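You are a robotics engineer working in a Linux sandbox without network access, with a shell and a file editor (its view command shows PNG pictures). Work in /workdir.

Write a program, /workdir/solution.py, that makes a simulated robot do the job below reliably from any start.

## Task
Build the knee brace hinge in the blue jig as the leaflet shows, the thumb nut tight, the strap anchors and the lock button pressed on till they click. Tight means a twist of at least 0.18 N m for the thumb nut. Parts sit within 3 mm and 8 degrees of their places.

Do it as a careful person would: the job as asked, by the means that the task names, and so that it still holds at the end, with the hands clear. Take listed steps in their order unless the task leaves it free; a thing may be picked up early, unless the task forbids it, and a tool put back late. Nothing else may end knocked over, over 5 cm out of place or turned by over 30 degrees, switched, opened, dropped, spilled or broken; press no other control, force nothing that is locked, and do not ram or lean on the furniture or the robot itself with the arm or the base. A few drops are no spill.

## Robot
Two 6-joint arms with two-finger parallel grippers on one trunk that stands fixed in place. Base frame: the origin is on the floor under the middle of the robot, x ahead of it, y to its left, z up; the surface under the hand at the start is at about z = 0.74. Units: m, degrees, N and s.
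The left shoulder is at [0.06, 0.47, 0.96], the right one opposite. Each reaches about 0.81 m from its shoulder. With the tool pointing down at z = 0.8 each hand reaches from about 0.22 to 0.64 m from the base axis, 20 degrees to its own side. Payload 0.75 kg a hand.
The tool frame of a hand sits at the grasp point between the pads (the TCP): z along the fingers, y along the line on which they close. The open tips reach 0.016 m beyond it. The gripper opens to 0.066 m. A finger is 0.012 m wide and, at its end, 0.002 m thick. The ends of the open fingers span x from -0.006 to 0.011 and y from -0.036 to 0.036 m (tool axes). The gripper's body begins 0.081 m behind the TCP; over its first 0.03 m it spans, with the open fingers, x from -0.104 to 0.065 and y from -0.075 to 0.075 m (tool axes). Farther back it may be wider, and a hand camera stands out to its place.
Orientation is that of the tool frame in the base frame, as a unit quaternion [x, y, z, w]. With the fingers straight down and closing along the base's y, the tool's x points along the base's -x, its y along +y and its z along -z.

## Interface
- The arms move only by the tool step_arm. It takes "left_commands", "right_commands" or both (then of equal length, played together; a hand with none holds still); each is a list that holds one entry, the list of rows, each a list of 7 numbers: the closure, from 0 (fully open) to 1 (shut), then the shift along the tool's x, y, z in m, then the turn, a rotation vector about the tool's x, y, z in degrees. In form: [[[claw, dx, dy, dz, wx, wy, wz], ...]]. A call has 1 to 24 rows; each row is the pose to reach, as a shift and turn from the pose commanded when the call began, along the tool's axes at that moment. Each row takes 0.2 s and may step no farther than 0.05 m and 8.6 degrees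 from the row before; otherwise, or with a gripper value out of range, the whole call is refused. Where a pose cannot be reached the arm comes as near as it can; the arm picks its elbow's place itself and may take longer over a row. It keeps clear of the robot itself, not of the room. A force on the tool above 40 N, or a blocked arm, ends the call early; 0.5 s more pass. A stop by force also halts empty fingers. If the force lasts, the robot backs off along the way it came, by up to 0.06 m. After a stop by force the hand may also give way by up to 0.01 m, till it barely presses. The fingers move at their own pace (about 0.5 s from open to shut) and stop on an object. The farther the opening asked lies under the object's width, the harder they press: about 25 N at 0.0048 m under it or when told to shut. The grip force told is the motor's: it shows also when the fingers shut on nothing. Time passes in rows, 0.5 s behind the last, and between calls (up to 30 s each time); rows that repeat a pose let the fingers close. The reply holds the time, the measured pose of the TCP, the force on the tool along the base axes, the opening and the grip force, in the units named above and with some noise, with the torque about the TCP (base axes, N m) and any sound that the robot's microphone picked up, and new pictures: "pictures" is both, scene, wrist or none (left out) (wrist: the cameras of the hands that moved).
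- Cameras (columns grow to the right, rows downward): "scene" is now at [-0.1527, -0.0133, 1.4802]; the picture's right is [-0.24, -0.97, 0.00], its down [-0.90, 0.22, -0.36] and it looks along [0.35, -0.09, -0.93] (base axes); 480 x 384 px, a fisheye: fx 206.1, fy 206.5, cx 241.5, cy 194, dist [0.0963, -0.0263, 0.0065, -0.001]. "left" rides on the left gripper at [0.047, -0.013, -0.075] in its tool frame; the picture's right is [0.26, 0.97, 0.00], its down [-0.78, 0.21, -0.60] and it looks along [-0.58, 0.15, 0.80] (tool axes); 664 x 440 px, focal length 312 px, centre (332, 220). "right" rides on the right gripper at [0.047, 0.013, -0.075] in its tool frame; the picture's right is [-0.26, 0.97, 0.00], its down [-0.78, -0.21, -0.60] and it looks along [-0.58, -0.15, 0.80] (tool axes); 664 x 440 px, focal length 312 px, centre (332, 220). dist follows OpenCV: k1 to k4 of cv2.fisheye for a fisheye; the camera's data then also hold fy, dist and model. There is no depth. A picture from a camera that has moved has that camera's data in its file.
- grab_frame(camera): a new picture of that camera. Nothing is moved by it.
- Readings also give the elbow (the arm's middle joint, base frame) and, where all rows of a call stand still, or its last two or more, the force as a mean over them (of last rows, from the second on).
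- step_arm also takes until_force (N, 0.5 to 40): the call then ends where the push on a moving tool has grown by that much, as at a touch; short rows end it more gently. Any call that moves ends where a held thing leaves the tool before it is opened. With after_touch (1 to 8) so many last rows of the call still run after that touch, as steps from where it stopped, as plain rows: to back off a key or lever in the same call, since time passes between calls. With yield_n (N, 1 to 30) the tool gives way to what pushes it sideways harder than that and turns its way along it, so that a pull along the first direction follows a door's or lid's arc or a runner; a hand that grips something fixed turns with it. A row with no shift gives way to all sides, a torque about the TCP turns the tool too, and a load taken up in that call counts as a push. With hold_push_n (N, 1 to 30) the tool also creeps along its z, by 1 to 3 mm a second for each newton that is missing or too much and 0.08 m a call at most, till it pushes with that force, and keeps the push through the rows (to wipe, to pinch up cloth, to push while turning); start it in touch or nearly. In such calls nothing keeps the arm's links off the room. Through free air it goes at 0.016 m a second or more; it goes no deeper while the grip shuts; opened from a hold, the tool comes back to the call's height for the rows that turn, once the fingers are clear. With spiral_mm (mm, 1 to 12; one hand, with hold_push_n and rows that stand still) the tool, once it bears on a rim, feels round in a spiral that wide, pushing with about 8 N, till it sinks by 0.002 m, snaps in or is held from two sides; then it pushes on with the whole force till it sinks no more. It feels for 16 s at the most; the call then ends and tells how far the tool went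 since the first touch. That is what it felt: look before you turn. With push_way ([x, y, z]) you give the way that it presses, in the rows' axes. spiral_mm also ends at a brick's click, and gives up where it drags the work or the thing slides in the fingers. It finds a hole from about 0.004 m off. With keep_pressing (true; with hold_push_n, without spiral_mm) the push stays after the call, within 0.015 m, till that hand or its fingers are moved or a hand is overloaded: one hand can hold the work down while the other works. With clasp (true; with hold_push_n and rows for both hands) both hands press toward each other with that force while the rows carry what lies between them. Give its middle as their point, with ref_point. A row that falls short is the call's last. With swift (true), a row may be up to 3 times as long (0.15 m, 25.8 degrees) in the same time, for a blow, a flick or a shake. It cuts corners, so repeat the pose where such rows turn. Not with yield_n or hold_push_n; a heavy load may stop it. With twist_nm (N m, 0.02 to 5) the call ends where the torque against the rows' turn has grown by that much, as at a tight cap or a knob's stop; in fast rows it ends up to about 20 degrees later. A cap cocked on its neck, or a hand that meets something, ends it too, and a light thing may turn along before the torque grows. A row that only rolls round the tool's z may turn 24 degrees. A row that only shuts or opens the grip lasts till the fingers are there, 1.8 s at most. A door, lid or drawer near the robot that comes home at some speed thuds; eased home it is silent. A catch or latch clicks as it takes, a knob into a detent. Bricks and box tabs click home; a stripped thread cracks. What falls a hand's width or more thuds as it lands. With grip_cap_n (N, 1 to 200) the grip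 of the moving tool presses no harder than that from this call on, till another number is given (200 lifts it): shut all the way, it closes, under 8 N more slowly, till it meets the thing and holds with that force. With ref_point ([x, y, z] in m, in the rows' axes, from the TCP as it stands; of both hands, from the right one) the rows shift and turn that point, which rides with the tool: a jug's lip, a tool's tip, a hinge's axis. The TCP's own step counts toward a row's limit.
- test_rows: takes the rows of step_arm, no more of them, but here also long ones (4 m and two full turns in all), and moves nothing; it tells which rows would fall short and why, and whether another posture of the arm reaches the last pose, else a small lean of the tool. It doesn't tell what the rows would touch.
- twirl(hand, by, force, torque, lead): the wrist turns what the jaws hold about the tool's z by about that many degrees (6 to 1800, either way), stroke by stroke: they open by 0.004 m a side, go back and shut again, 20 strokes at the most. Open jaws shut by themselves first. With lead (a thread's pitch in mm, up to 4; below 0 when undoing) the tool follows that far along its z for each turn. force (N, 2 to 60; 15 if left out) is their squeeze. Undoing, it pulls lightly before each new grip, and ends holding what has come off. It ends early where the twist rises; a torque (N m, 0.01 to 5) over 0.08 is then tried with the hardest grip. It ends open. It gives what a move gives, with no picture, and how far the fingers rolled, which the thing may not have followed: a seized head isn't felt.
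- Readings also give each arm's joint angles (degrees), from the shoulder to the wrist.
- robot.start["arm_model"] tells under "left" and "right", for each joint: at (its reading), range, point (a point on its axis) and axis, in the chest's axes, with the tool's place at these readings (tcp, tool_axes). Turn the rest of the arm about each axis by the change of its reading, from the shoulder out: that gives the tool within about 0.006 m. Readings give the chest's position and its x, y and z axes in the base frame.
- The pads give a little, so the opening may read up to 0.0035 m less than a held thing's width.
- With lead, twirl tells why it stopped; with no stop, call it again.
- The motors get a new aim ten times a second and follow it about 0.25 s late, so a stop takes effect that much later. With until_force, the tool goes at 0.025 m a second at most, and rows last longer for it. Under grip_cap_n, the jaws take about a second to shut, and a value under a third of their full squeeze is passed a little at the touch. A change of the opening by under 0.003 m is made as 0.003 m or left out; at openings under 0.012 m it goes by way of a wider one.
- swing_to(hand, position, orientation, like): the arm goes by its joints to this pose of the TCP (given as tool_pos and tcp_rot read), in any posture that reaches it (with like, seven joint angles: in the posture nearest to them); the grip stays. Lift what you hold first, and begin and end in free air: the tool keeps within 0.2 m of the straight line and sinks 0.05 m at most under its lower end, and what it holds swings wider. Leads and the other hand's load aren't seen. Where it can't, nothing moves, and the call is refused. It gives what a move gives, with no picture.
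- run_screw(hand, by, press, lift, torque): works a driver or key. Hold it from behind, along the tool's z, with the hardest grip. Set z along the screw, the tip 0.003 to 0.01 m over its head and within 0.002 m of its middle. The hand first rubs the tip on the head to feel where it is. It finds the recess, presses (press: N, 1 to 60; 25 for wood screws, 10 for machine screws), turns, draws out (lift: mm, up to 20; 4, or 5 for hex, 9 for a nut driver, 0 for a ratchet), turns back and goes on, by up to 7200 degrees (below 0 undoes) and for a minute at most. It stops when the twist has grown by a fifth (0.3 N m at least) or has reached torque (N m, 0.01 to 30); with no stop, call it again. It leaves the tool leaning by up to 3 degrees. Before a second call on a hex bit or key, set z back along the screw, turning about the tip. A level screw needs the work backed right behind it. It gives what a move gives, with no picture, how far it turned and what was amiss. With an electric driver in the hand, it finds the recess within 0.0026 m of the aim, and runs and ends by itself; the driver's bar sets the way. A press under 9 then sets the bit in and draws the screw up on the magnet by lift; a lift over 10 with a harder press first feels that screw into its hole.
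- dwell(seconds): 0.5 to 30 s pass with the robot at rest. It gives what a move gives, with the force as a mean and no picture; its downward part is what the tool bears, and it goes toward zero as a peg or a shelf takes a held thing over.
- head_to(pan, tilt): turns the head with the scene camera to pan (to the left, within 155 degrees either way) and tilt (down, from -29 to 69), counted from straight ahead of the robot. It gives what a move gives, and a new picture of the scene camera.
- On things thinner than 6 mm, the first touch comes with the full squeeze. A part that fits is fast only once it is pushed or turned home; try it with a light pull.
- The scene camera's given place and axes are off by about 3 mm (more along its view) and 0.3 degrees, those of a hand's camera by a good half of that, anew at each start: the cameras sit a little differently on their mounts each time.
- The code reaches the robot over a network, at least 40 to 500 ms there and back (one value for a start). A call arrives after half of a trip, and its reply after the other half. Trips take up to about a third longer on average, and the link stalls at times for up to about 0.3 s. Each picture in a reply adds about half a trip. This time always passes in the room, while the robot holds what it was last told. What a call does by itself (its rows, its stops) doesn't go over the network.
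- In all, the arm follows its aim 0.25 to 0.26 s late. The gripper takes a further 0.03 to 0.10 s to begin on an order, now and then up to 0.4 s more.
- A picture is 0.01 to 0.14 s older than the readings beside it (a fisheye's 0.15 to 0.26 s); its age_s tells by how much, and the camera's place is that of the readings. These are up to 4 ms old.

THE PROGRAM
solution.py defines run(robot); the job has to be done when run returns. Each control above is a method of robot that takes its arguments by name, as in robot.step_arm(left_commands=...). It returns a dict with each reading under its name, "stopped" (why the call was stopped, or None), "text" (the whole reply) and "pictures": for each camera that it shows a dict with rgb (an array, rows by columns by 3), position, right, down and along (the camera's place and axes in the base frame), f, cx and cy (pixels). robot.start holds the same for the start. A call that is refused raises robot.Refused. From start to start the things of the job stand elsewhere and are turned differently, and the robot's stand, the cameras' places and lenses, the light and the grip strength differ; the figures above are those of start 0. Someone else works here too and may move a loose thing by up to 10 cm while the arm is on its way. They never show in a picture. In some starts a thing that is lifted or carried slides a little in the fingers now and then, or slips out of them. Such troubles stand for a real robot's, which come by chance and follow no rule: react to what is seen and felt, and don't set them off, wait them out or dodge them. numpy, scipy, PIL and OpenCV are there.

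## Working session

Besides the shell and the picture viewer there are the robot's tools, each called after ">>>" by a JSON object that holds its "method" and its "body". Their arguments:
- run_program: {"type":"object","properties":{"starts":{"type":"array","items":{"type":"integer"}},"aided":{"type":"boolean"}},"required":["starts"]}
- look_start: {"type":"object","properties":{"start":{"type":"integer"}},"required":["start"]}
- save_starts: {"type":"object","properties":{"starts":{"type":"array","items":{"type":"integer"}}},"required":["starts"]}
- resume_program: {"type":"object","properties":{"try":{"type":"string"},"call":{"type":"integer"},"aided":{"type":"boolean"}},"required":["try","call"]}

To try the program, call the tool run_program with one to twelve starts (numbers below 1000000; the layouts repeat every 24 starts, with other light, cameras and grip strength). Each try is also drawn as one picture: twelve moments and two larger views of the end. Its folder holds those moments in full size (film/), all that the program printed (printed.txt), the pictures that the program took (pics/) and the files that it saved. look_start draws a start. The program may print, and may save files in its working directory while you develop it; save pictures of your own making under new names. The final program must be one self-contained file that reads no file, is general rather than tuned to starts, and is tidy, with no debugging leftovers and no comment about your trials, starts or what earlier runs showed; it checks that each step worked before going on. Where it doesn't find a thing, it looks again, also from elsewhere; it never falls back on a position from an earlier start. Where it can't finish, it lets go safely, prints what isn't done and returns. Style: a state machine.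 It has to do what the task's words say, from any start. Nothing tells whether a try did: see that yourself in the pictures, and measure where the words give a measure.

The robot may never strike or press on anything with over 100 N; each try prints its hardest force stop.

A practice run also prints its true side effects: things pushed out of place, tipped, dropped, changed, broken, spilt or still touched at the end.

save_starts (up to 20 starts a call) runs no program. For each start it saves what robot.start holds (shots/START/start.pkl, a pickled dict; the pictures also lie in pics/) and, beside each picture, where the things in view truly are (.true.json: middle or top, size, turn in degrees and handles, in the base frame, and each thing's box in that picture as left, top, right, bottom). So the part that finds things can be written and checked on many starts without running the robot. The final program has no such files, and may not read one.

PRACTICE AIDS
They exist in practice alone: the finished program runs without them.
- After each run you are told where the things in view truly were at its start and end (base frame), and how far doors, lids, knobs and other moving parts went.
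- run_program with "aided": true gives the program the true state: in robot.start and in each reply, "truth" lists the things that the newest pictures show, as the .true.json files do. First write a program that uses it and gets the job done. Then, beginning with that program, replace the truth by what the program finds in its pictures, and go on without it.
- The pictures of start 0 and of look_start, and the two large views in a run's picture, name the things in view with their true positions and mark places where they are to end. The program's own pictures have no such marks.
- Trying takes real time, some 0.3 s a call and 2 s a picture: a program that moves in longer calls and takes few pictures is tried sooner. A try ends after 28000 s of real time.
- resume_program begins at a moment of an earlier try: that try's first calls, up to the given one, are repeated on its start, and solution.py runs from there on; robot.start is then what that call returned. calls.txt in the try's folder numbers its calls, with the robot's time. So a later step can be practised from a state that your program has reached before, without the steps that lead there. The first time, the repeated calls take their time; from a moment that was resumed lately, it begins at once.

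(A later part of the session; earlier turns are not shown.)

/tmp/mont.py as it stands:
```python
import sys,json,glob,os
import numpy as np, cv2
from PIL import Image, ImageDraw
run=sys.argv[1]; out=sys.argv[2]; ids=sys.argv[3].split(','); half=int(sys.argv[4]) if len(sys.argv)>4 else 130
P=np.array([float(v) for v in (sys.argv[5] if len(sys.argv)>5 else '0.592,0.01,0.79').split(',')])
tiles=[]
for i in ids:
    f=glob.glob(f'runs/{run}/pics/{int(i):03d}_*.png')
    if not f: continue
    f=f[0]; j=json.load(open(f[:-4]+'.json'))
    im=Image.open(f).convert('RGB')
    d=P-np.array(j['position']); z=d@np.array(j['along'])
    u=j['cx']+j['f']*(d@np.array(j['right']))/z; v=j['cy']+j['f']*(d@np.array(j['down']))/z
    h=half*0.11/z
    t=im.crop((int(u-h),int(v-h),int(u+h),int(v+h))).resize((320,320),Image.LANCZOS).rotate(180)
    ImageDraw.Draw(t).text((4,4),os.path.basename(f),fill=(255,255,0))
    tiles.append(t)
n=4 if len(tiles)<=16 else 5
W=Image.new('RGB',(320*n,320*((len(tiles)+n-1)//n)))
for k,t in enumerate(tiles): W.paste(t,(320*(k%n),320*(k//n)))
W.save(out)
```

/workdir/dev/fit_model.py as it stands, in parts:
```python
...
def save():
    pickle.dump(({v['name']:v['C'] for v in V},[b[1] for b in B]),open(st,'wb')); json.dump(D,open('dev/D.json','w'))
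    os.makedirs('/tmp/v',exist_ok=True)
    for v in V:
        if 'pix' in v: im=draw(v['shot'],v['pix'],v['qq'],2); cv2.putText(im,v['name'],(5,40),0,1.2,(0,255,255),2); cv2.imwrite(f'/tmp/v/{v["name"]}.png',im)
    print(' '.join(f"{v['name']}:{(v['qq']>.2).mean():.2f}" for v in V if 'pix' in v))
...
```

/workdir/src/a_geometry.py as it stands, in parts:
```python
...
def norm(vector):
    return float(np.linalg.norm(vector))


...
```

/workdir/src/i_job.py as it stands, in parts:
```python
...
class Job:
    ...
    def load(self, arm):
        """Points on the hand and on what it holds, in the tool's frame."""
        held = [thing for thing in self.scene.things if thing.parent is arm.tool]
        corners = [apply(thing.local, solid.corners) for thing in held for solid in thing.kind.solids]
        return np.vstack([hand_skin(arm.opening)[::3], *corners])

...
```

View /tmp/m1.png

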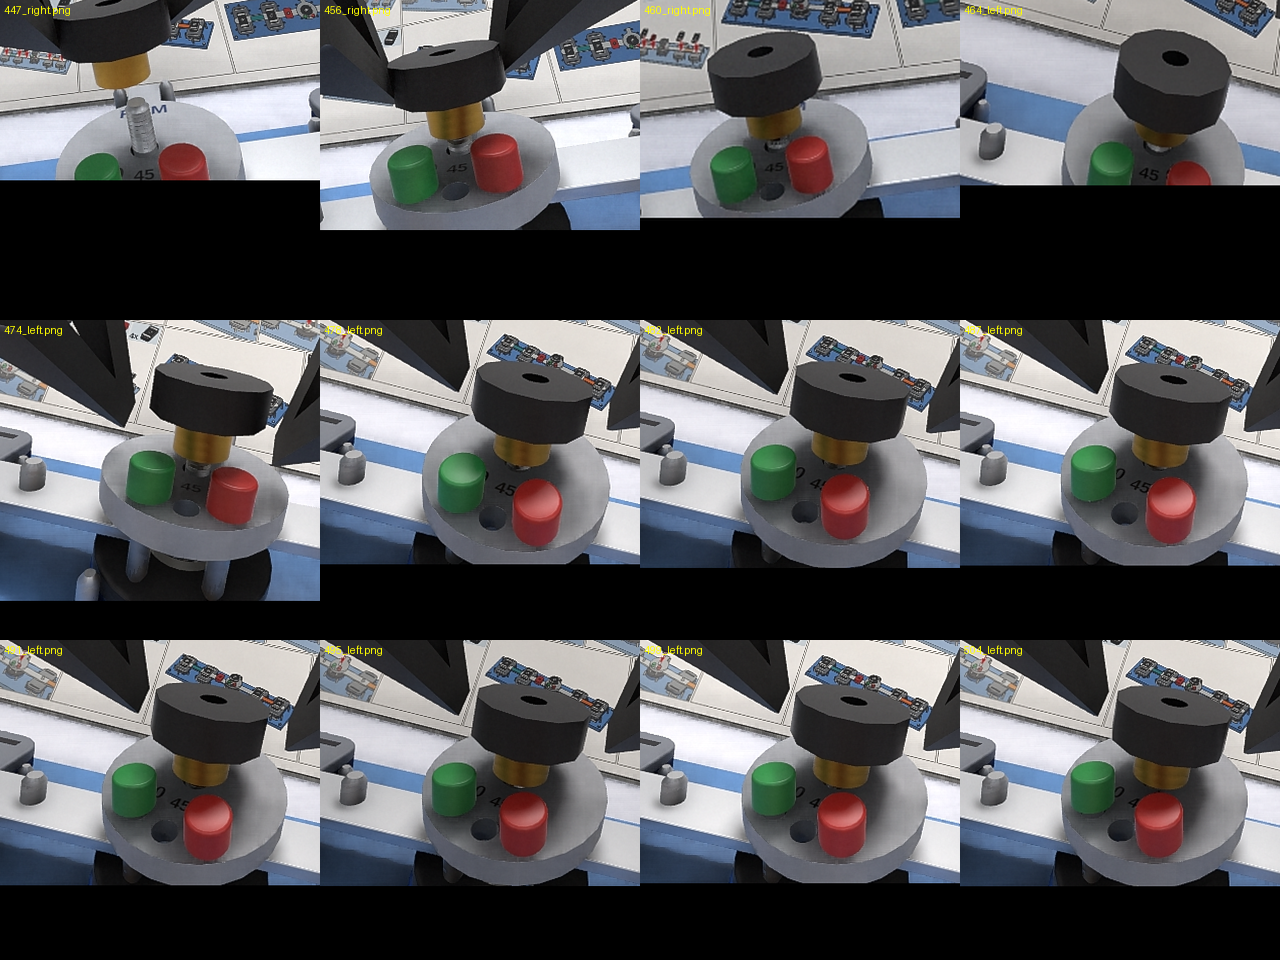

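```bash
cd /workdir; python3 /tmp/mont.py 030_start20 /tmp/m1.png 396,447,461,467,471,475,486,492,497,502,507,513,534,560,592,627 150; cat dev/rp.py | head -40; sed -n 1,137p src/b_models.py
```

```text
"""offline replay helpers"""
exec(open('/workdir/dev/lib.py').read())
exec(open('/workdir/dev/z_dev.py').read().replace("def run(robot)","def dev_run(robot)"))
def rundir(r): return sorted(glob.glob(f'/workdir/runs/{r}*'),key=len)[0]
def calls_of(r):
    d=rundir(r); C=pickle.load(open(d+'/calls.pkl','rb')); pics=[f for f in sorted(glob.glob(d+'/pics/*.png'),key=lambda f:int(os.path.basename(f).split('_')[0])) if not os.path.basename(f).startswith('000')]
    need=[p for n,name,kw,rep in C for p in rep['pictures'].values()]
    for p,f in zip(need,pics[len(pics)-len(need):] if C[0][0]>1 else pics): p['file']=f
    return C
def withrgb(rep):
    rep=dict(rep); rep['pictures']={c:dict(p,rgb=cv2.imread(p['file'])[...,::-1].copy()) for c,p in rep['pictures'].items()}; return rep
class Replay:
    class Refused(Exception): pass
    def __init__(s,r,after=0):
        s.C=[c for c in calls_of(r) if c[0]>after]; s.start=None
    def __getattr__(s,name):
        def call(**kw):
            while s.C:
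                n,nm,k,rep=s.C.pop(0)
                if nm==name and k.keys()==kw.keys() and k.get('camera')==kw.get('camera'): DEV['n']=n-1; return withrgb(rep)
            raise StopIteration
        return call
def snaps(r): return sorted(glob.glob(rundir(r)+'/snap/*.pkl'),key=os.path.getmtime)
def replay(r,snap,stop=99,out='/tmp/rp'):
    """snap: file name prefix such as 003_survey"""
    os.makedirs(out,exist_ok=True); f=[f for f in snaps(r) if os.path.basename(f).startswith(snap)][0]; os.chdir(out)
    rob=Recorder(Replay(r,int(os.path.basename(f).split('_')[0]))); job,state,DEV['n']=load_snapshot(f,rob); DEV.update(stop=stop,out=None,calls=[])
    try: job.run(getattr(job,state))
    except StopIteration: pass
    flush_overlay(); return job
if __name__=='__main__':
    os.system('rm -rf /tmp/rp'); replay(sys.argv[1],sys.argv[2],int(sys.argv[3]) if len(sys.argv)>3 else 99); print(open('/tmp/rp/log.txt').read())


# ---------------------------------------------------------------- what the things look like (mm)

# Colour of each surface as a share of the table's (red, green, blue), and how much its brightness varies.
COLOURS = {
    "unknown": (0.6, 0.6, 0.6, 3.0), "table": (0.95, 0.95, 0.95, 0.12), "finger": (0.17, 0.17, 0.16, 0.5),
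    "blue": (0.48, 0.67, 0.87, 0.18), "block": (1.08, 1.06, 0.98, 0.1), "block side": (0.5, 0.52, 0.52, 0.35),
    "steel": (0.5, 0.52, 0.55, 0.38), "wood": (0.73, 0.56, 0.36, 0.25), "navy": (0.19, 0.34, 0.66, 0.25),
    "black": (0.27, 0.27, 0.27, 0.27), "nylon": (1.0, 1.0, 0.91, 0.17), "nylon side": (0.55, 0.55, 0.5, 0.35),
    "alu": (0.95, 0.97, 0.95, 0.15), "hole": (0.35, 0.3, 0.25, 0.5), "teal": (0.35, 0.8, 0.8, 0.2),
    "orange": (1.1, 0.65, 0.35, 0.2), "grey": (0.75, 0.77, 0.77, 0.12), "grey side": (0.5, 0.5, 0.5, 0.25),
    "red": (0.86, 0.27, 0.24, 0.25), "green": (0.25, 0.65, 0.3, 0.25), "foam": (0.13, 0.17, 0.3, 0.3),
    "shell": (0.55, 0.56, 0.58, 0.18), "slot": (0.25, 0.25, 0.25, 0.3), "brass": (0.55, 0.38, 0.1, 0.35),
    "dark": (0.08, 0.07, 0.07, 0.5), "strip": (0.65, 0.65, 0.62, 0.4), "dark red": (0.35, 0.08, 0.07, 0.4),
}
SIGNS = list(itertools.product((1, -1), repeat=2))
NESTS = ((105, 19), (195, 19), (-95, 26), (-175, 26))
WASHER_PEGS = ((28.5, -80), (28.5, -20), (-28.5, -20))
PIN_HOLES = {"green pin": (-18.6, 10.75), "red pin": (-18.6, -10.75)}


def jig_solids():
    solids = [prism("blue", oblong(121.6, 458, 0, 10), 0, 12.2)]
    for y, top in NESTS:
        outline = oblong(80, 37.8, 0, y)
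        solids += [prism("block side", outline, 12.2, top), mark("block", outline, top)]
        pins = [(51.2, 0), (-51.2, 0)] + [(28 * s, 28.5 * t) for s, t in SIGNS]
        solids += [peg(a, y + b, 2.8, 12.2, top + 9, 2, 1.9) for a, b in pins]
    solids += [peg(38.1, 10.6 * s, 2.8, 12.2, 55.6, 2, 1.9) for s in (1, -1)]
    solids += [peg(23.15 * s, 23.15 * t, 2.8, 12.2, 28.5, 2, 1.9) for s, t in SIGNS]
    return solids + [prism("steel", ring(3.9, 51.8 * s, 10 + 221 * t), 12.2, 16.7) for s, t in SIGNS]


def tray_solids():
    solids = [prism("wood", oblong(110, 519.4, 1.5, 9.8), 0, 7.3), prism("wood", oblong(22, 64, -28.5, -102), 7.3, 23)]
    solids += [prism("wood", oblong(99, 10, 1.5, y), 7.3, 18) for y in (89.5, 219.5)]
    for x, y in WASHER_PEGS + ((-4.8, -200),):
        solids += [prism("wood", ring(6, x, y), 7.3, 18), prism("steel", ring(2.8, x, y), 18, 26, seen=False)]
    return solids


def tabbed(colour, radius, width, low, high):
    return [prism(colour, ring(radius), low, high), prism(colour, oblong(24, width, 32), low, high)]


def bar_solids(end, holes, label):
    outline = np.vstack([ring(11, 0, end - 11 * np.sign(end)), oblong(22, abs(end) - 11, 0, (end - 11 * np.sign(end)) / 2)])
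    return [prism("alu", outline, 0, 4), prism("alu", ring(13.9), 0, 4.01), mark("hole", ring(4.5), 4),
            *[mark("hole", ring(4.75, 0, y), 4) for y in holes], mark(label, oblong(15.7, 39.7, 0, sum(holes) / 2), 4)]


def washer_solids():
    return [prism("nylon side", ring(13), 0, 3), mark("nylon", ring(13), 3), mark("nylon side", ring(4.5), 3, 2)]


def plate_solids():
    holes = [ring(3.45, *hole) for hole in (*PIN_HOLES.values(), (-21.5, 0))] + [ring(4.45)]
    return tabbed("grey side", 29, 14.1, 0, 8) + tabbed("grey", 29, 14.1, 8, 8.03) + [mark("hole", hole, 8, 2) for hole in holes]


def pin_solids(colour):
    head = stack(colour, (ring(5.2), 25), (ring(5.95), 25.7), (ring(5.95), 34.3), (ring(5.2), 35))
    return [head, prism("steel", ring(3), 0, 25)]


def cuff_solids():
    outline = oblong(94.9, 49.8, round_=12)
    return [prism("foam", outline, 0, 5.8), prism("shell", outline, 5.8, 12), peg(0, 0, 4.05, 12, 26, 2.9, 1.6),
            *[mark("slot", oblong(4, 34, x), 12) for x in (38, -38)]]


def nut_solids():
    return [prism("black", ring(18, sides=12), 12, 24), prism("brass", ring(8.6, sides=24), 0, 12), mark("dark", ring(4.1), 24)]


def button_solids():
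    return [prism("red", oblong(33.9, 21.9, round_=4), 4, 15), prism("red", oblong(31.7, 15.7), 0, 4), mark("dark red", ring(4.5), 15)]


def anchor_solids():
    return [prism("black", oblong(51.7, 27.8, round_=3.3), 3.5, 15), prism("black", oblong(49.8, 21.6), 0, 3.5),
            mark("dark", ring(4.5), 15), *[mark("strip", oblong(5.4, 22.2, x), 15) for x in (18.6, -18.6)]]


def finger_solids(side):
    """One finger of the shut gripper, in the tool's frame."""
    tip = [[x, y, 16] for x in (8.8, -1.07) for y in (-0.24, 1.27)]
    middle = [[-18, 4.28, -33], [-18, 17.87, -33], [18.89, 4.79, -33], [18.89, 21.77, -33]]
    back = list(itertools.product((-27, 21), (6, 27), (-57,)))
    knuckle = [[x, y, z] for x, z in ring(9, 19, -49) for y in (5, 28)]
    root = list(itertools.product((-27, 21), (6, 30), (-81,)))
    pieces = (tip + middle, middle + back, back + knuckle + root)
    return [Solid(np.multiply(piece, [1, side, 1]), "finger", seen=piece is pieces[0]) for piece in pieces]


FINGERS = {side: finger_solids(side) for side in (1, -1)}
PALM = [prism("finger", oblong(50, 150, -2), -111, -81, seen=False), prism("finger", oblong(64, 64), -200, -111, seen=False),
        prism("finger", oblong(80, 50, -64), -150, -81, seen=False)]
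LENS = [prism("finger", oblong(40, 60, 45), -105, -75, seen=False)]
TABLE = [prism("table", oblong(700, 1300), -20, 0, seen=False)]

# period: the turn in degrees after which a thing looks the same (0: round). grips: where the fingertips may take it,
# each as (direction of the hand in degrees, x, y, z, width between the fingers), the best ones first.
Kind = namedtuple("Kind", "solids period grips")
KINDS = {
    "jig": Kind(jig_solids(), 360, []),
    "tray": Kind(tray_solids(), 360, []),
    "cuff": Kind(cuff_solids(), 180, [(0, x, 0, 9, 50) for x in (0, -12, 12)] + [(way, 0, 0, 20.5, 8) for way in range(15, 180, 15)]),
    "pad": Kind([prism("navy", ring(28.5), 0, 10)], 0, [(0, 0, 0, 8.5, 58)]),
    "hub": Kind(tabbed("black", 28.9, 13.7, 0, 5.7) + [peg(0, 0, 3.95, 5.7, 46, 2, 3.1)], 360,
                [(way, 0, 0, 36, 8) for way in range(-84, 85, 6)]),
    "washer": Kind(washer_solids(), 0, [(0, 0, 0, 2, 26)]),
    "thigh bar": Kind(bar_solids(221.6, (105, 195), "teal") + [peg(0, 55, 4, 4, 13, 2.4, 2.1)], 360,
                      [(way, 0, y, 2.5, 22) for way in (-90, 90) for y in (135, 125, 145, 155, 80, 30)]),
    "calf bar": Kind(bar_solids(-199.2, (-95, -175), "orange"), 360,
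                     [(way, 0, -y, 2.5, 22) for way in (90, -90) for y in (135, 125, 115, 145, 160, 70, 40)]),
    "plate": Kind(plate_solids(), 360, [(way, 0, 0, 4.5, 58) for way in range(-66, 67, 6)]),
    "green pin": Kind(pin_solids("green"), 0, [(0, 0, 0, 31.5, 12)]),
    "red pin": Kind(pin_solids("red"), 0, [(0, 0, 0, 31.5, 12)]),
    "nut": Kind(nut_solids(), 30, [(15, 0, 0, 19, 35)]),
    "button": Kind(button_solids(), 180, [(0, 0, 0, 11.5, 22), (90, 0, 0, 11.5, 34)]),
    "anchor": Kind(anchor_solids(), 180, [(0, 0, 0, 11.5, 28), (90, 0, 0, 11.5, 52)]),
}
# How else than upright a part comes to lie when it falls: degrees tipped about its x, after being spun about its z.
FALLEN = {"green pin": [(83, 0)], "red pin": [(83, 0)], "nut": [(90, 15), (180, 0)], "button": [(90, 0)], "anchor": [(90, 0)]}


def squeezed(kind, opening):
    """A soft part as it looks between the fingers."""
    share = (opening - 0.5 * MM) / np.ptp(kind.solids[0].corners[:, 1])
    return kind._replace(solids=[Solid(solid.corners / MM * [1, share, 1], solid.colour) for solid in kind.solids])


TRAY_PLACES = [("washer", *at, 18) for at in WASHER_PEGS] + [
    ("plate", -4.8, -200, 18), ("green pin", -28.5, -80.8, 8), ("red pin", -28.5, -122.8, 8),
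    ("thigh bar", 28.8, 45, 18), ("calf bar", -26.2, 250, 18)]
```

View /tmp/m1.png

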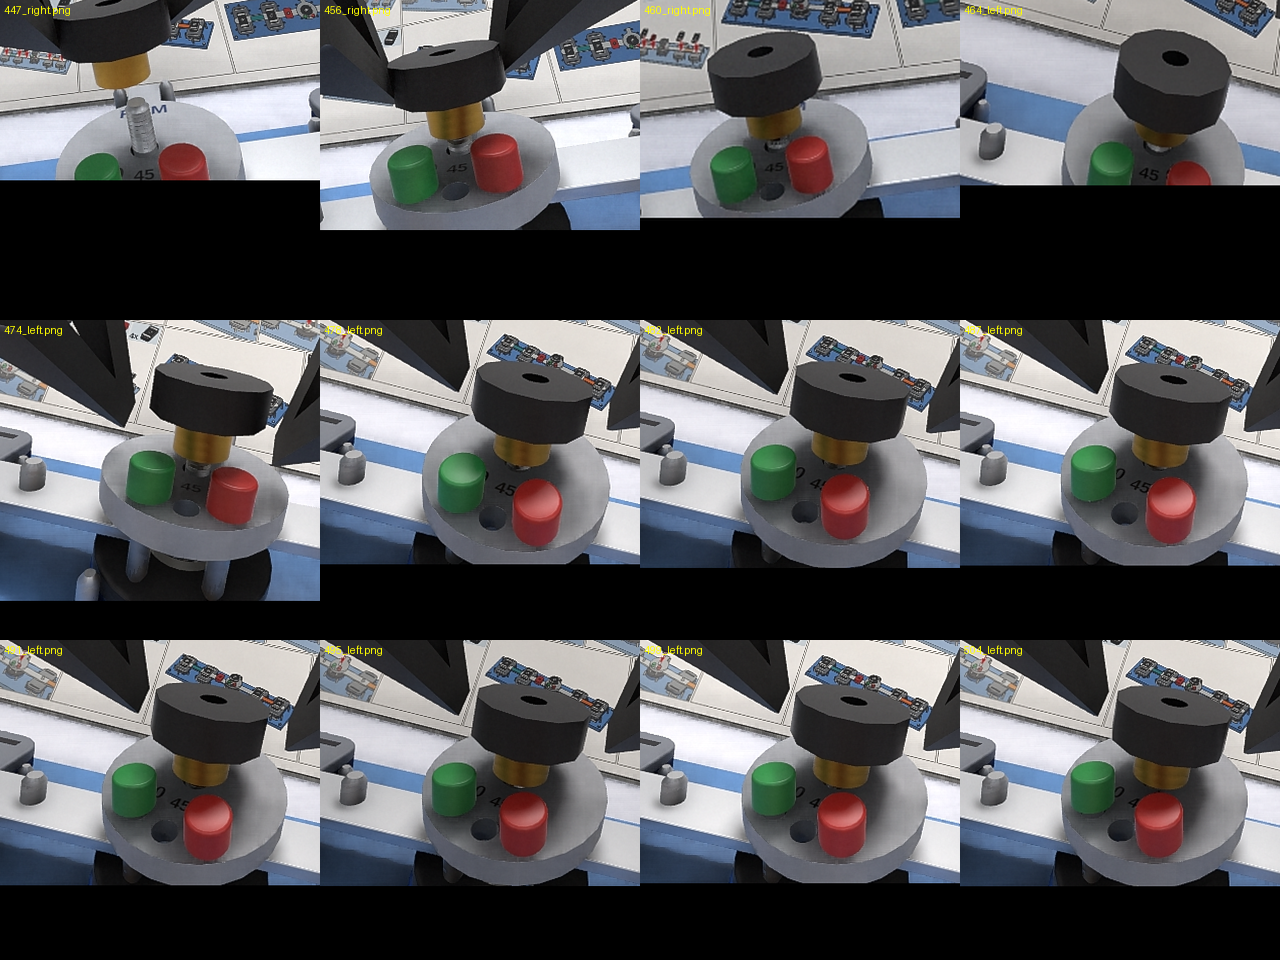

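```bash
cd /workdir; cat > /tmp/mont2.py <<'E'
import sys,json,glob,os
import numpy as np
from PIL import Image, ImageDraw
rows=[]
for run in sys.argv[2:]:
    fs=sorted(glob.glob(f'runs/{run}/pics/*.png'),key=lambda f:int(os.path.basename(f).split('_')[0]))
    J=[json.load(open(f[:-4]+'.json')) for f in fs]
    P=np.array([j['position'] for j in J])
    k=next(k for k in range(len(fs)-8) if np.linalg.norm(P[k:k+8]-P[k+2],axis=1).max()<0.012)
    print(run,[os.path.basename(f)[:-4] for f in fs[k:k+4]],P[k].round(3),P[k+1].round(3),P[k+2].round(3))
    row=[]
    for i in (k,k+1,k+2,k+3,k+12):
        t=Image.open(fs[i]).convert('RGB').crop((162,0,502,300)).resize((255,225),Image.LANCZOS).rotate(180)
        ImageDraw.Draw(t).text((4,4),run[-7:]+' '+os.path.basename(fs[i]),fill=(255,0,0)); row.append(np.array(t))
    rows.append(np.hstack(row))
Image.fromarray(np.vstack(rows)).save(sys.argv[1])
E
python3 /tmp/mont2.py /tmp/m1.png 030_start{42,20,21,22,23,31}; python3 /tmp/mont2.py /tmp/m2.png 030_start{33,38,39,40,41,43}; ls runs | grep "^02[4-7]" | tr '\n' ' '; grep -n "def plan_stroke" -A26 src/h_plan.py; grep -n "NUT_OPENING" src/h_plan.py | head -2
```

```text
030_start42 ['474_left', '478_left', '482_left', '487_left'] [ 0.492 -0.001  0.84 ] [ 0.494 -0.003  0.851] [ 0.493 -0.003  0.85 ]
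030_start20 ['486_left', '492_left', '497_left', '502_left'] [0.504 0.032 0.848] [0.506 0.03  0.857] [0.504 0.03  0.856]
030_start21 ['482_left', '486_left', '491_left', '495_left'] [0.499 0.004 0.844] [0.5   0.006 0.846] [0.498 0.006 0.847]
030_start22 ['474_left', '478_left', '482_left', '486_left'] [0.493 0.001 0.853] [0.492 0.002 0.853] [0.492 0.002 0.853]
030_start23 ['499_left', '503_left', '507_left', '511_left'] [0.503 0.008 0.849] [0.504 0.009 0.852] [0.502 0.009 0.851]
030_start31 ['515_left', '519_left', '523_left', '527_left'] [ 0.494 -0.002  0.851] [ 0.495 -0.001  0.849] [ 0.494 -0.001  0.851]
030_start33 ['506_left', '510_left', '514_left', '519_left'] [ 0.494 -0.003  0.85 ] [ 0.491 -0.003  0.851] [ 0.493 -0.003  0.85 ]
030_start38 ['537_left', '541_left', '545_left', '549_left'] [0.501 0.012 0.841] [0.502 0.011 0.849] [0.502 0.01  0.85 ]
030_start39 ['487_left', '491_left', '496_left', '500_left'] [0.502 0.01  0.852] [0.502 0.011 0.852] [0.504 0.01  0.85 ]
030_start40 ['519_left', '523_left', '527_left', '531_left'] [0.503 0.016 0.851] [0.503 0.017 0.85 ] [0.503 0.017 0.85 ]
030_start41 ['479_left', '484_left', '488_left', '492_left'] [0.501 0.012 0.848] [0.502 0.013 0.849] [0.502 0.012 0.85 ]
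030_start43 ['645_left', '650_left', '654_left', '658_left'] [0.51  0.026 0.85 ] [0.51  0.026 0.85 ] [0.509 0.026 0.85 ]
024_start0 024_start1 024_start2 024_start4 024_start5 024_start6 024_start7 024_start8 025_start3 026_start0 026_start1 026_start2 026_start3 026_start4 026_start5 026_start6 026_start7 026_start8 026_start9 027_start10 027_start11 027_start12 027_start13 027_start14 027_start15 027_start16 027_start17 027_start18 027_start19 027_start7 027_start9 177:def plan_stroke(arms, relief, nut):
178-    """The longest stroke by which one of these arms can turn the nut at this pose."""
179-    strokes = []
180-    for arm, tilt in itertools.product(arms, range(30, 56, 5)):
181-        centre = nut[:3, 3]
182-        tool = pose(centre + [0, 0, 20 * MM], leaning(heading_to(arm.hand, centre), tilt * DEG)) @ pose(-GRIP_POINT)
183-        left, right = (sweep(arm, relief, tool, centre, sense, NUT_OPENING) for sense in (1, -1))
184-        strokes.append(Stroke(arm, shifted(swivelled(tool, centre, left), -centre), left + right))
185-    return max(strokes, key=lambda stroke: stroke.angle)
186-
187-
188-# The lowest corners of the fingertips when the hand leans.
189-TIP_CORNER = np.array([8.8, 0, 16]) * MM
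190-Press = namedtuple("Press", "cost arm hold")
191-Drag = namedtuple("Drag", "cost arm hold shift")
192-
193-
194-def plan_press(arms, relief, place):
195-    """How to set the fingertips on a part at this pose, on both sides of its hole; or None."""
196-    presses = []
197-    for arm, way, tilt in itertools.product(arms, range(0, 360, 15), range(15, 56, 4)):
198-        hold = pose([0, 0, 15 * MM], leaning(way * DEG, tilt * DEG)) @ pose(-TIP_CORNER)
199-        cost = posture_cost(arm, place @ hold) + tilt / 12
200-        if cost < np.inf and relief.rise(apply(raised(place, -2 * MM) @ hold, hand_skin(PRESS_OPENING)), 4) < 0:
201-            presses.append(Press(cost, arm, hold))
202-    return min(presses, key=lambda press: press.cost, default=None)
203-
8:LET_GO, NUT_OPENING, PRESS_OPENING = 3 * MM, 48 * MM, 13 * MM
183:        left, right = (sweep(arm, relief, tool, centre, sense, NUT_OPENING) for sense in (1, -1))
```

View /tmp/m1.png

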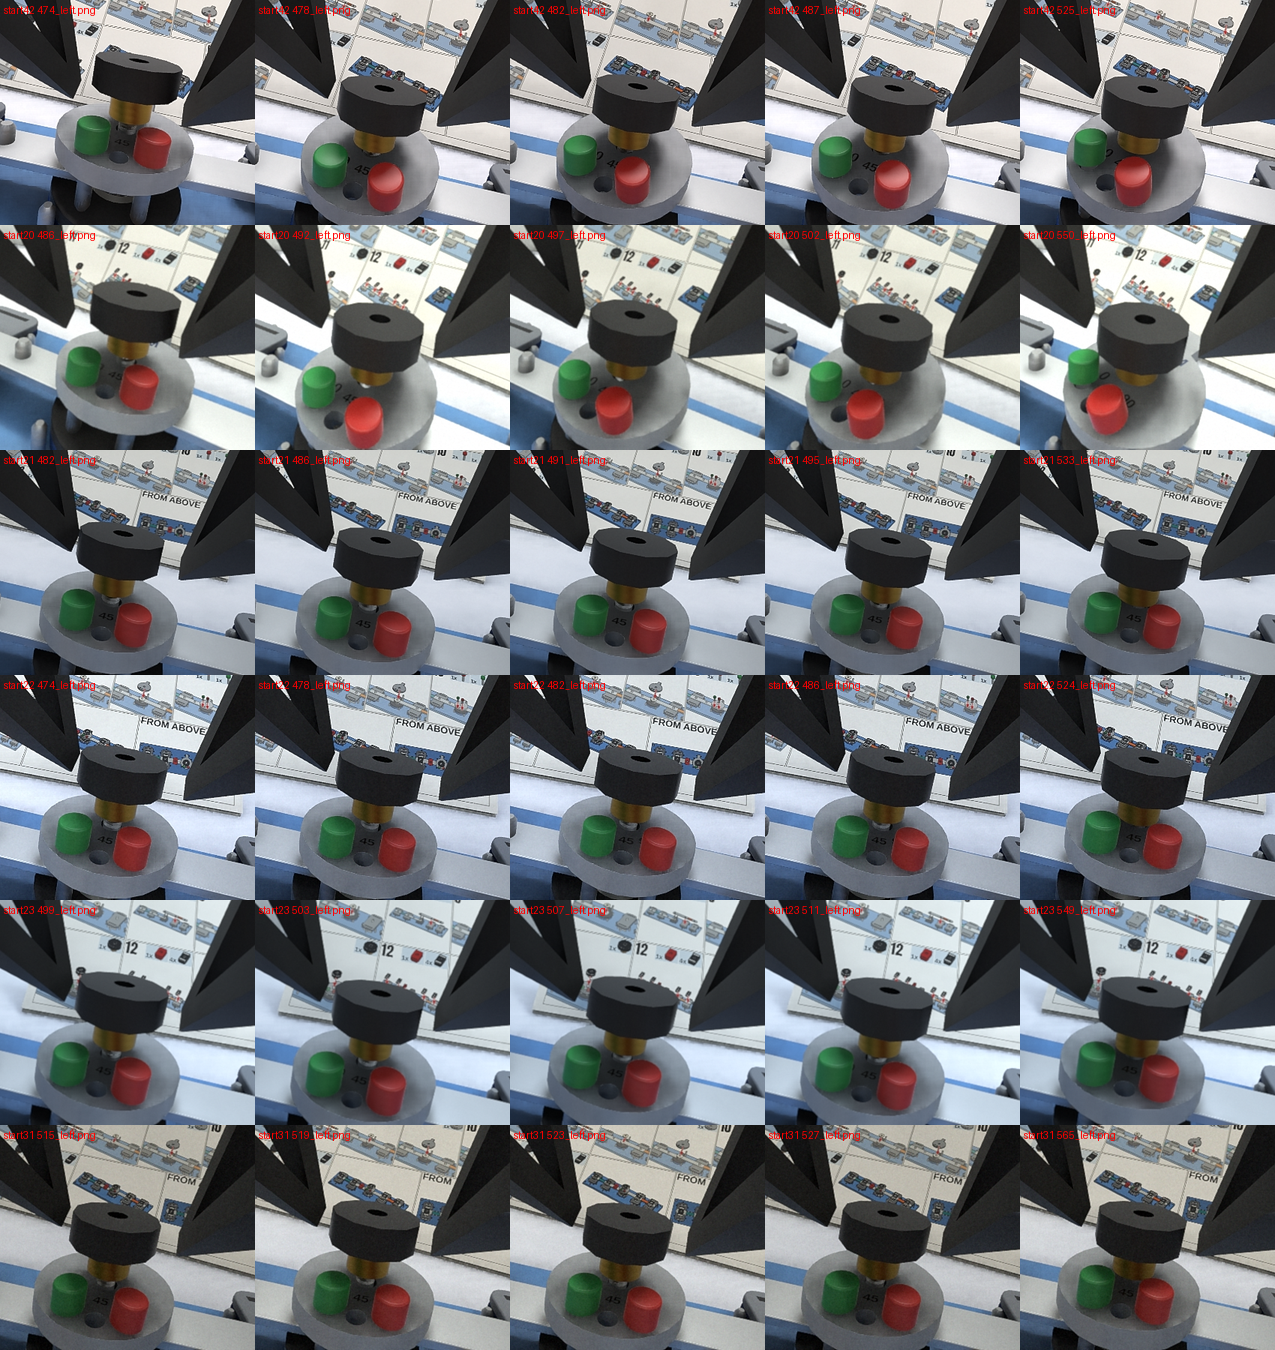

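View /tmp/m2.png

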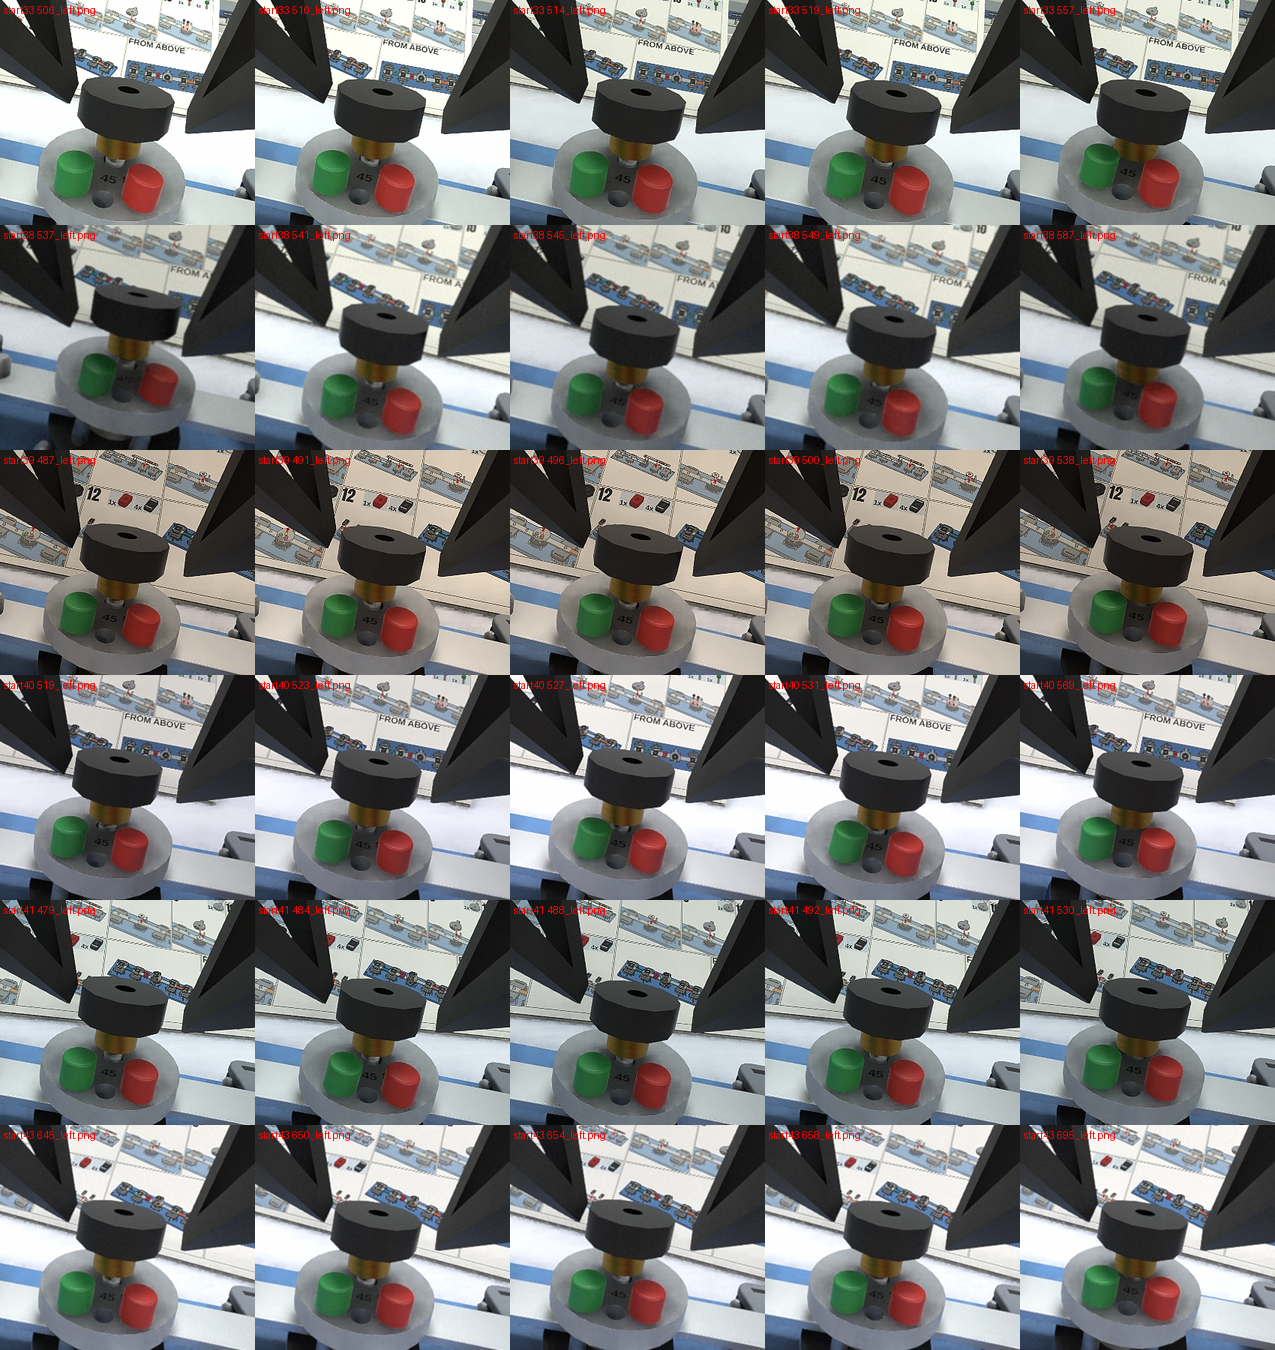

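```bash
cd /workdir; for r in runs/026_* runs/027_*; do f=$r/log.txt; [ -f $f ] || f=$r/printed.txt; echo "$r: $(grep -h "stroke [123] turned" $f | cut -c1-150 | sed 's/.*stroke//' | tr '\n' '|' | cut -c1-330)"; done 2>/dev/null | head -30; grep -n "reach_nut" -A26 runs/027_start12/log.txt | cut -c1-220 | head -50
```

```text
runs/026_start0:  1 turned 64 tight False height -0.1: miss [-0.2 -0.7  0.1] [-0.3 -0.1 -0.3] F [-4.  4.  1.] open 47.9| 2 turned 64 tight False height -0.3: miss [ 0.7 -0.9  0.4] [-0.   0.1  0.1] F [-5.  4.  1.] open 47.6| 3 turned 64 tight False height -0.5: miss [-0.5 -0.2  0.3] [-0.2 -0.2 -0.1] F [-4.  3.  0.] open 48.2|
runs/026_start1:  1 turned 72 tight False height -0.2: miss [-1.4 -0.7 -0.7] [ 0.  -0.2 -0.2] F [-3.  4.  1.] open 48.2| 2 turned 72 tight False height -0.4: miss [-1.5 -1.6 -0.7] [ 0.3  0.2 -0.1] F [-4.  4.  0.] open 48.4| 3 turned 71 tight False height -0.7: miss [-1.7 -0.8 -0.8] [-0.1 -0.2 -0.2] F [-4.  4.  1.] open 47.7|
runs/026_start2:  1 turned 71 tight False height -0.3: miss [-1.1 -1.8 -0.4] [ 0.1 -0.2 -0.4] F [-3.  4.  0.] open 47.9| 2 turned 71 tight False height -0.5: miss [-0.7  0.3  0.1] [ 0.  -0.   0.1] F [-5.  4.  0.] open 47.7| 3 turned 71 tight False height -0.7: miss [-1.2 -1.1 -0.2] [ 0.1 -0.1 -0.5] F [-4.  4.  2.] open 48.4|
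runs/026_start3:  1 turned 72 tight False height -0.3: miss [-0.9 -1.9 -1.2] [ 0.1 -0.1 -0.4] F [-4.  4.  2.] open 47.9| 2 turned 71 tight False height -0.5: miss [-1.8  0.3 -0.5] [0.1 0.3 0. ] F [-4.  5.  1.] open 47.6| 3 turned 71 tight False height -0.7: miss [-2.1 -0.3 -1.1] [ 0.1  0.3 -0.3] F [-2.  4.  1.] open 47.9|
runs/026_start4:  1 turned 64 tight False height -0.1: miss [ 0.8 -0.  -0.2] [-0.  0. -0.] F [-4.  3.  2.] open 48.3| 2 turned 64 tight False height -0.4: miss [ 1.  -2.4  0.2] [ 0.1  0.  -0. ] F [-5.  4.  2.] open 47.9| 3 turned 64 tight False height -0.5: miss [ 0.4 -1.   0.3] [ 0.1 -0.2 -0.1] F [-3.  3.  1.] open 47.9|
runs/026_start5:  1 turned 73 tight False height -0.2: miss [-2.1 -1.2 -3.2] [ 0.1  0.1 -0.6] F [-5.  4.  1.] open 48.4| 2 turned 71 tight False height -0.3: miss [-2.   0.2 -0.2] [ 0.1 -0.  -0.1] F [-5.  4.  1.] open 47.9| 3 turned 72 tight False height -0.7: miss [-1.7 -1.   0.3] [ 0.1  0.  -0.1] F [-4.  4.  1.] open 47.9|
runs/026_start6:  1 turned 72 tight False height -0.1: miss [-0.2 -0.7  0. ] [-0.  -0.1 -0.3] F [-5.  4.  1.] open 47.9| 2 turned 72 tight False height -0.4: miss [ 0.5 -0.5  0.7] [ 0.2 -0.1  0.1] F [-4.  5.  1.] open 47.9| 3 turned 72 tight False height -0.6: miss [ 0.4 -1.   0.2] [-0.  -0.1 -0.3] F [-5.  4.  1.] open 48.3|
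runs/026_start7: 
runs/026_start8:  1 turned 72 tight False height -0.5: miss [ 0.1 -3.   1.3] [ 0.  -0.1 -0.1] F [ 0. -0.  0.] open 47.5| 2 turned 72 tight False height -0.8: miss [-1.7 -0.3  0. ] [ 0.1  0.  -0.2] F [-2.  3.  0.] open 47.5| 3 turned 71 tight False height -0.8: miss [-0.4 -0.8 -0.4] [ 0.   0.3 -0.1] F [-3.  5.  2.] open 47.5|
runs/026_start9: 
runs/027_start10:  1 turned 64 tight False height -0.2: miss [-1.1 -1.8  0.8] [ 0.2 -0.  -0. ] F [-3.  4.  0.] open 48.5| 2 turned 64 tight False height -0.5: miss [-1.  -0.4  0.2] [-0.  -0.  -0.3] F [-3.  3.  1.] open 48.2| 3 turned 64 tight False height -0.5: miss [-1.7 -1.5  0.2] [-0.2  0.  -0.4] F [-5.  3.  1.] open 47.5|
runs/027_start11:  1 turned 87 tight False height -0.3: miss [ 0.6  0.3 -1.6] [ 0.1 -0.   0.1] F [-2.  5.  0.] open 48.2| 2 turned 88 tight False height -0.4: miss [ 0.6 -2.7  0.6] [-0.  -0.1  0. ] F [-0. -1.  1.] open 47.9| 3 turned 88 tight False height -0.8: miss [-0.  -1.5  0.2] [ 0.3  0.1 -0.1] F [-3.  4.  0.] open 48.4|
runs/027_start12:  1 turned 64 tight False height -0.3: miss [-1.  -2.  -0.5] [-0.1 -0.2 -0.2] F [-3.  4.  1.] open 48.3| 2 turned 64 tight False height -0.4: miss [-1.   0.5  0.1] [ 0.   0.  -0.2] F [-5.  4.  1.] open 47.6| 3 turned 64 tight False height -0.5: miss [-1.  -1.   0.8] [ 0.1  0.1 -0.3] F [-3.  3.  0.] open 47.9|
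runs/027_start13:  1 turned 72 tight False height -0.4: miss [-1.7 -2.4 -1.6] [-0.2 -0.1 -0.1] F [-4.  4.  1.] open 48.3| 2 turned 72 tight False height -0.5: miss [-1.1 -1.3 -1.4] [ 0.  -0.1 -0. ] F [-4.  5.  1.] open 47.7| 3 turned 71 tight False height -0.6: miss [-0.6 -1.5 -0.6] [0. 0. 0.] F [-3.  4.  1.] open 47.6|
runs/027_start14: 
runs/027_start15:  1 turned 72 tight False height -0.2: miss [-0.3 -0.5  1. ] [ 0.1  0.  -0.1] F [-4.  3.  1.] open 48.2| 2 turned 72 tight False height -0.4: miss [0.3 0.2 1.1] [ 0.1 -0.1 -0.3] F [-3.  3.  1.] open 47.9| 3 turned 72 tight False height -0.8: miss [ 0.1 -0.8  0. ] [ 0.1 -0.  -0.2] F [-3.  4.  1.] open 48.4|
runs/027_start16:  1 turned 64 tight False height -0.2: miss [-1.2 -2.   0.2] [-0.3 -0.   0. ] F [-4.  4.  1.] open 47.5| 2 turned 64 tight False height -0.3: miss [-1.3 -1.9  0.2] [-0.   0.  -0.3] F [-5.  3.  1.] open 48.5| 3 turned 64 tight False height -0.4: miss [-0.7 -1.7  0. ] [-0.2 -0.1 -0. ] F [-5.  4.  1.] open 48.5|
runs/027_start17: 
runs/027_start18:  1 turned 72 tight False height -0.3: miss [-0.5 -0.4 -0.8] [0.  0.  0.1] F [-3.  4.  0.] open 47.7| 2 turned 72 tight False height -0.4: miss [-0.4 -1.2 -0.2] [-0.1  0.1 -0. ] F [-3.  2.  1.] open 47.7| 3 turned 72 tight False height -0.8: miss [-1.3 -1.5 -0.2] [ 0.1  0.  -0.1] F [-3.  3.  1.] open 47.7|
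runs/027_start19:  1 turned 64 tight False height -0.2: miss [-0.6 -2.  -0.9] [-0.2 -0.  -0.1] F [-4.  5.  1.] open 48.6| 2 turned 64 tight False height -0.3: miss [-1.  -0.9 -0.1] [ 0.1 -0.1 -0.1] F [-5.  4. -0.] open 47.9| 3 turned 64 tight False height -0.6: miss [-0.6 -0.  -0.3] [ 0.1  0.1 -0.3] F [-3.  4.  0.] open 47.9|
runs/027_start7:  1 turned 72 tight False height -0.3: miss [-0.5 -0.7 -0.9] [-0.2  0.2 -0.3] F [-4.  3.  1.] open 47.7| 2 turned 72 tight False height -0.6: miss [ 0.8  0.  -0.7] [ 0.   0.  -0.2] F [-3.  3.  1.] open 47.7| 3 turned 72 tight False height -0.8: miss [ 0.1 -0.7 -1. ] [ 0.   0.2 -0.2] F [-3.  4.  1.] open 48.1|
runs/027_start9:  1 turned 72 tight False height -0.2: miss [-0.9 -2.  -0.1] [-0.1 -0.3 -0.2] F [-4.  4.  1.] open 48.3| 2 turned 71 tight False height -0.3: miss [-0.4 -0.2  1.2] [-0.1  0.  -0.2] F [-4.  4.  2.] open 48.3| 3 turned 72 tight False height -0.6: miss [-0.5 -0.8  1.2] [-0.1 -0.1 -0. ] F [-4.  4.  2.] open 47.8|
731:[418  654.8] == reach_nut step 14 cpu 31 at 09:32:59
732-[418  654.8] stroke left 64
733-[421  666.0]   left jig 0.86 n45 tries 1 d [-0.4  0.1  0.1 -0.   0.2 -0. ] s 0
734-[421  666.0]   left nut 0.93 n90 d [-0.1 -0.3 -0.1  0.2 -0.1  0. ] s 1 | seen [592.6  11.3 800. ] true [0.591, 0.01] foot 0.8 yaw -120.0 tilt 0
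735-[422  668.7]   hover: miss [ 0.3 -2.8 10.3] [ 0.  -0.1  0.3] F [ 0. -1.  2.] open 47.9
736-[423  669.8]   glide: miss [-0.2 -1.   3.9] [0.1 0.  0.2] F [ 1. -0.  1.] open 47.9
737-[424  670.9]   glide: miss [-0.3  0.2 -0.7] [0.1 0.  0.3] F [ 0. -0.  1.] open 47.9
738-[424  670.9] == screw step 14 cpu 32 at 09:33:22
739-[425  673.4]   turned 1/2 twist 0.04: miss [-0.8  1.6 -0.7] [-0.  -0.  -0.1] F [ 4. -1. -2.] open 32.3
740-[426  675.7]   turned 2/2 twist 0.07: miss [-1.6  1.3  0.2] [ 0.1 -0.3  0. ] F [-4. -4.  2.] open 32.3
741-[428  679.5]   left jig 0.90 n26 tries 1 d [ 0.3 -0.2 -0.5 -0.1  0.1  0. ] s 1
742-[428  679.5]   left nut 0.82 n98 d [ 0.2  1.2  0.1 -0.1  0.2 -0.5] s 5 | seen [592.8  12.6 800.2] true [0.592, 0.011] foot 0.8 yaw 175.0 tilt 0
743-[428  679.5]   stroke 1 turned 64 tight False height -0.3: miss [-1.  -2.  -0.5] [-0.1 -0.2 -0.2] F [-3.  4.  1.] open 48.3
744-[428  679.5] == screw step 14 cpu 32 at 09:34:14
745-[429  682.4]   turned 1/2 twist 0.04: miss [ 0.1 -0.2  0.1] [-0.1  0.2 -0.1] F [ 3. -1. -1.] open 34.7
746-[430  684.5]   turned 2/2 twist 0.10: miss [-0.5  0.7  0.5] [-0.2 -0.1  0.1] F [-4. -4.  2.] open 34.7
747-[432  688.3]   left jig 0.81 n25 tries 1 d [-0.2 -0.6 -0.1 -0.1  0.1 -0.1] s 2
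748-[432  688.3]   left nut 0.86 n101 d [ 0.5 -0.3 -0.2  0.   0.2  3.8] s 1 | seen [593.3  11.9 800. ] true [0.593, 0.01] foot 0.8 yaw 114.0 tilt 0
749-[432  688.3]   stroke 2 turned 64 tight False height -0.4: miss [-1.   0.5  0.1] [ 0.   0.  -0.2] F [-5.  4.  1.] open 47.6
750-[432  688.3] == screw step 14 cpu 32 at 09:35:13
751-[433  691.2]   turned 1/2 twist 0.03: miss [0.3 0.9 0.6] [-0.   0.1  0.2] F [ 3. -1. -1.] open 34.0
752-[434  693.3]   turned 2/2 twist 0.08: miss [-0.9  1.2  1.1] [ 0.1 -0.1  0.2] F [-4. -3.  1.] open 34.0
753-[436  697.5]   left jig 0.88 n28 tries 1 d [ 0.1 -0.3 -0.3 -0.1  0.1  0. ] s 1
754-[436  697.5]   left nut 0.86 n101 d [-0.1  0.1 -0.2  0.1 -0.  -0.7] s 0 | seen [593.1  12.1 799.9] true [0.592, 0.01] foot 0.799 yaw 50.0 tilt 0
755-[436  697.5]   stroke 3 turned 64 tight False height -0.5: miss [-1.  -1.   0.8] [ 0.1  0.1 -0.3] F [-3.  3.  0.] open 47.9
756-[436  697.5] == screw step 14 cpu 32 at 09:36:16
757-[437  700.5]   turned 1/2 twist 0.05: miss [0.4 0.6 1. ] [0.2 0.1 0.1] F [ 4.  0. -2.] open 32.6
```

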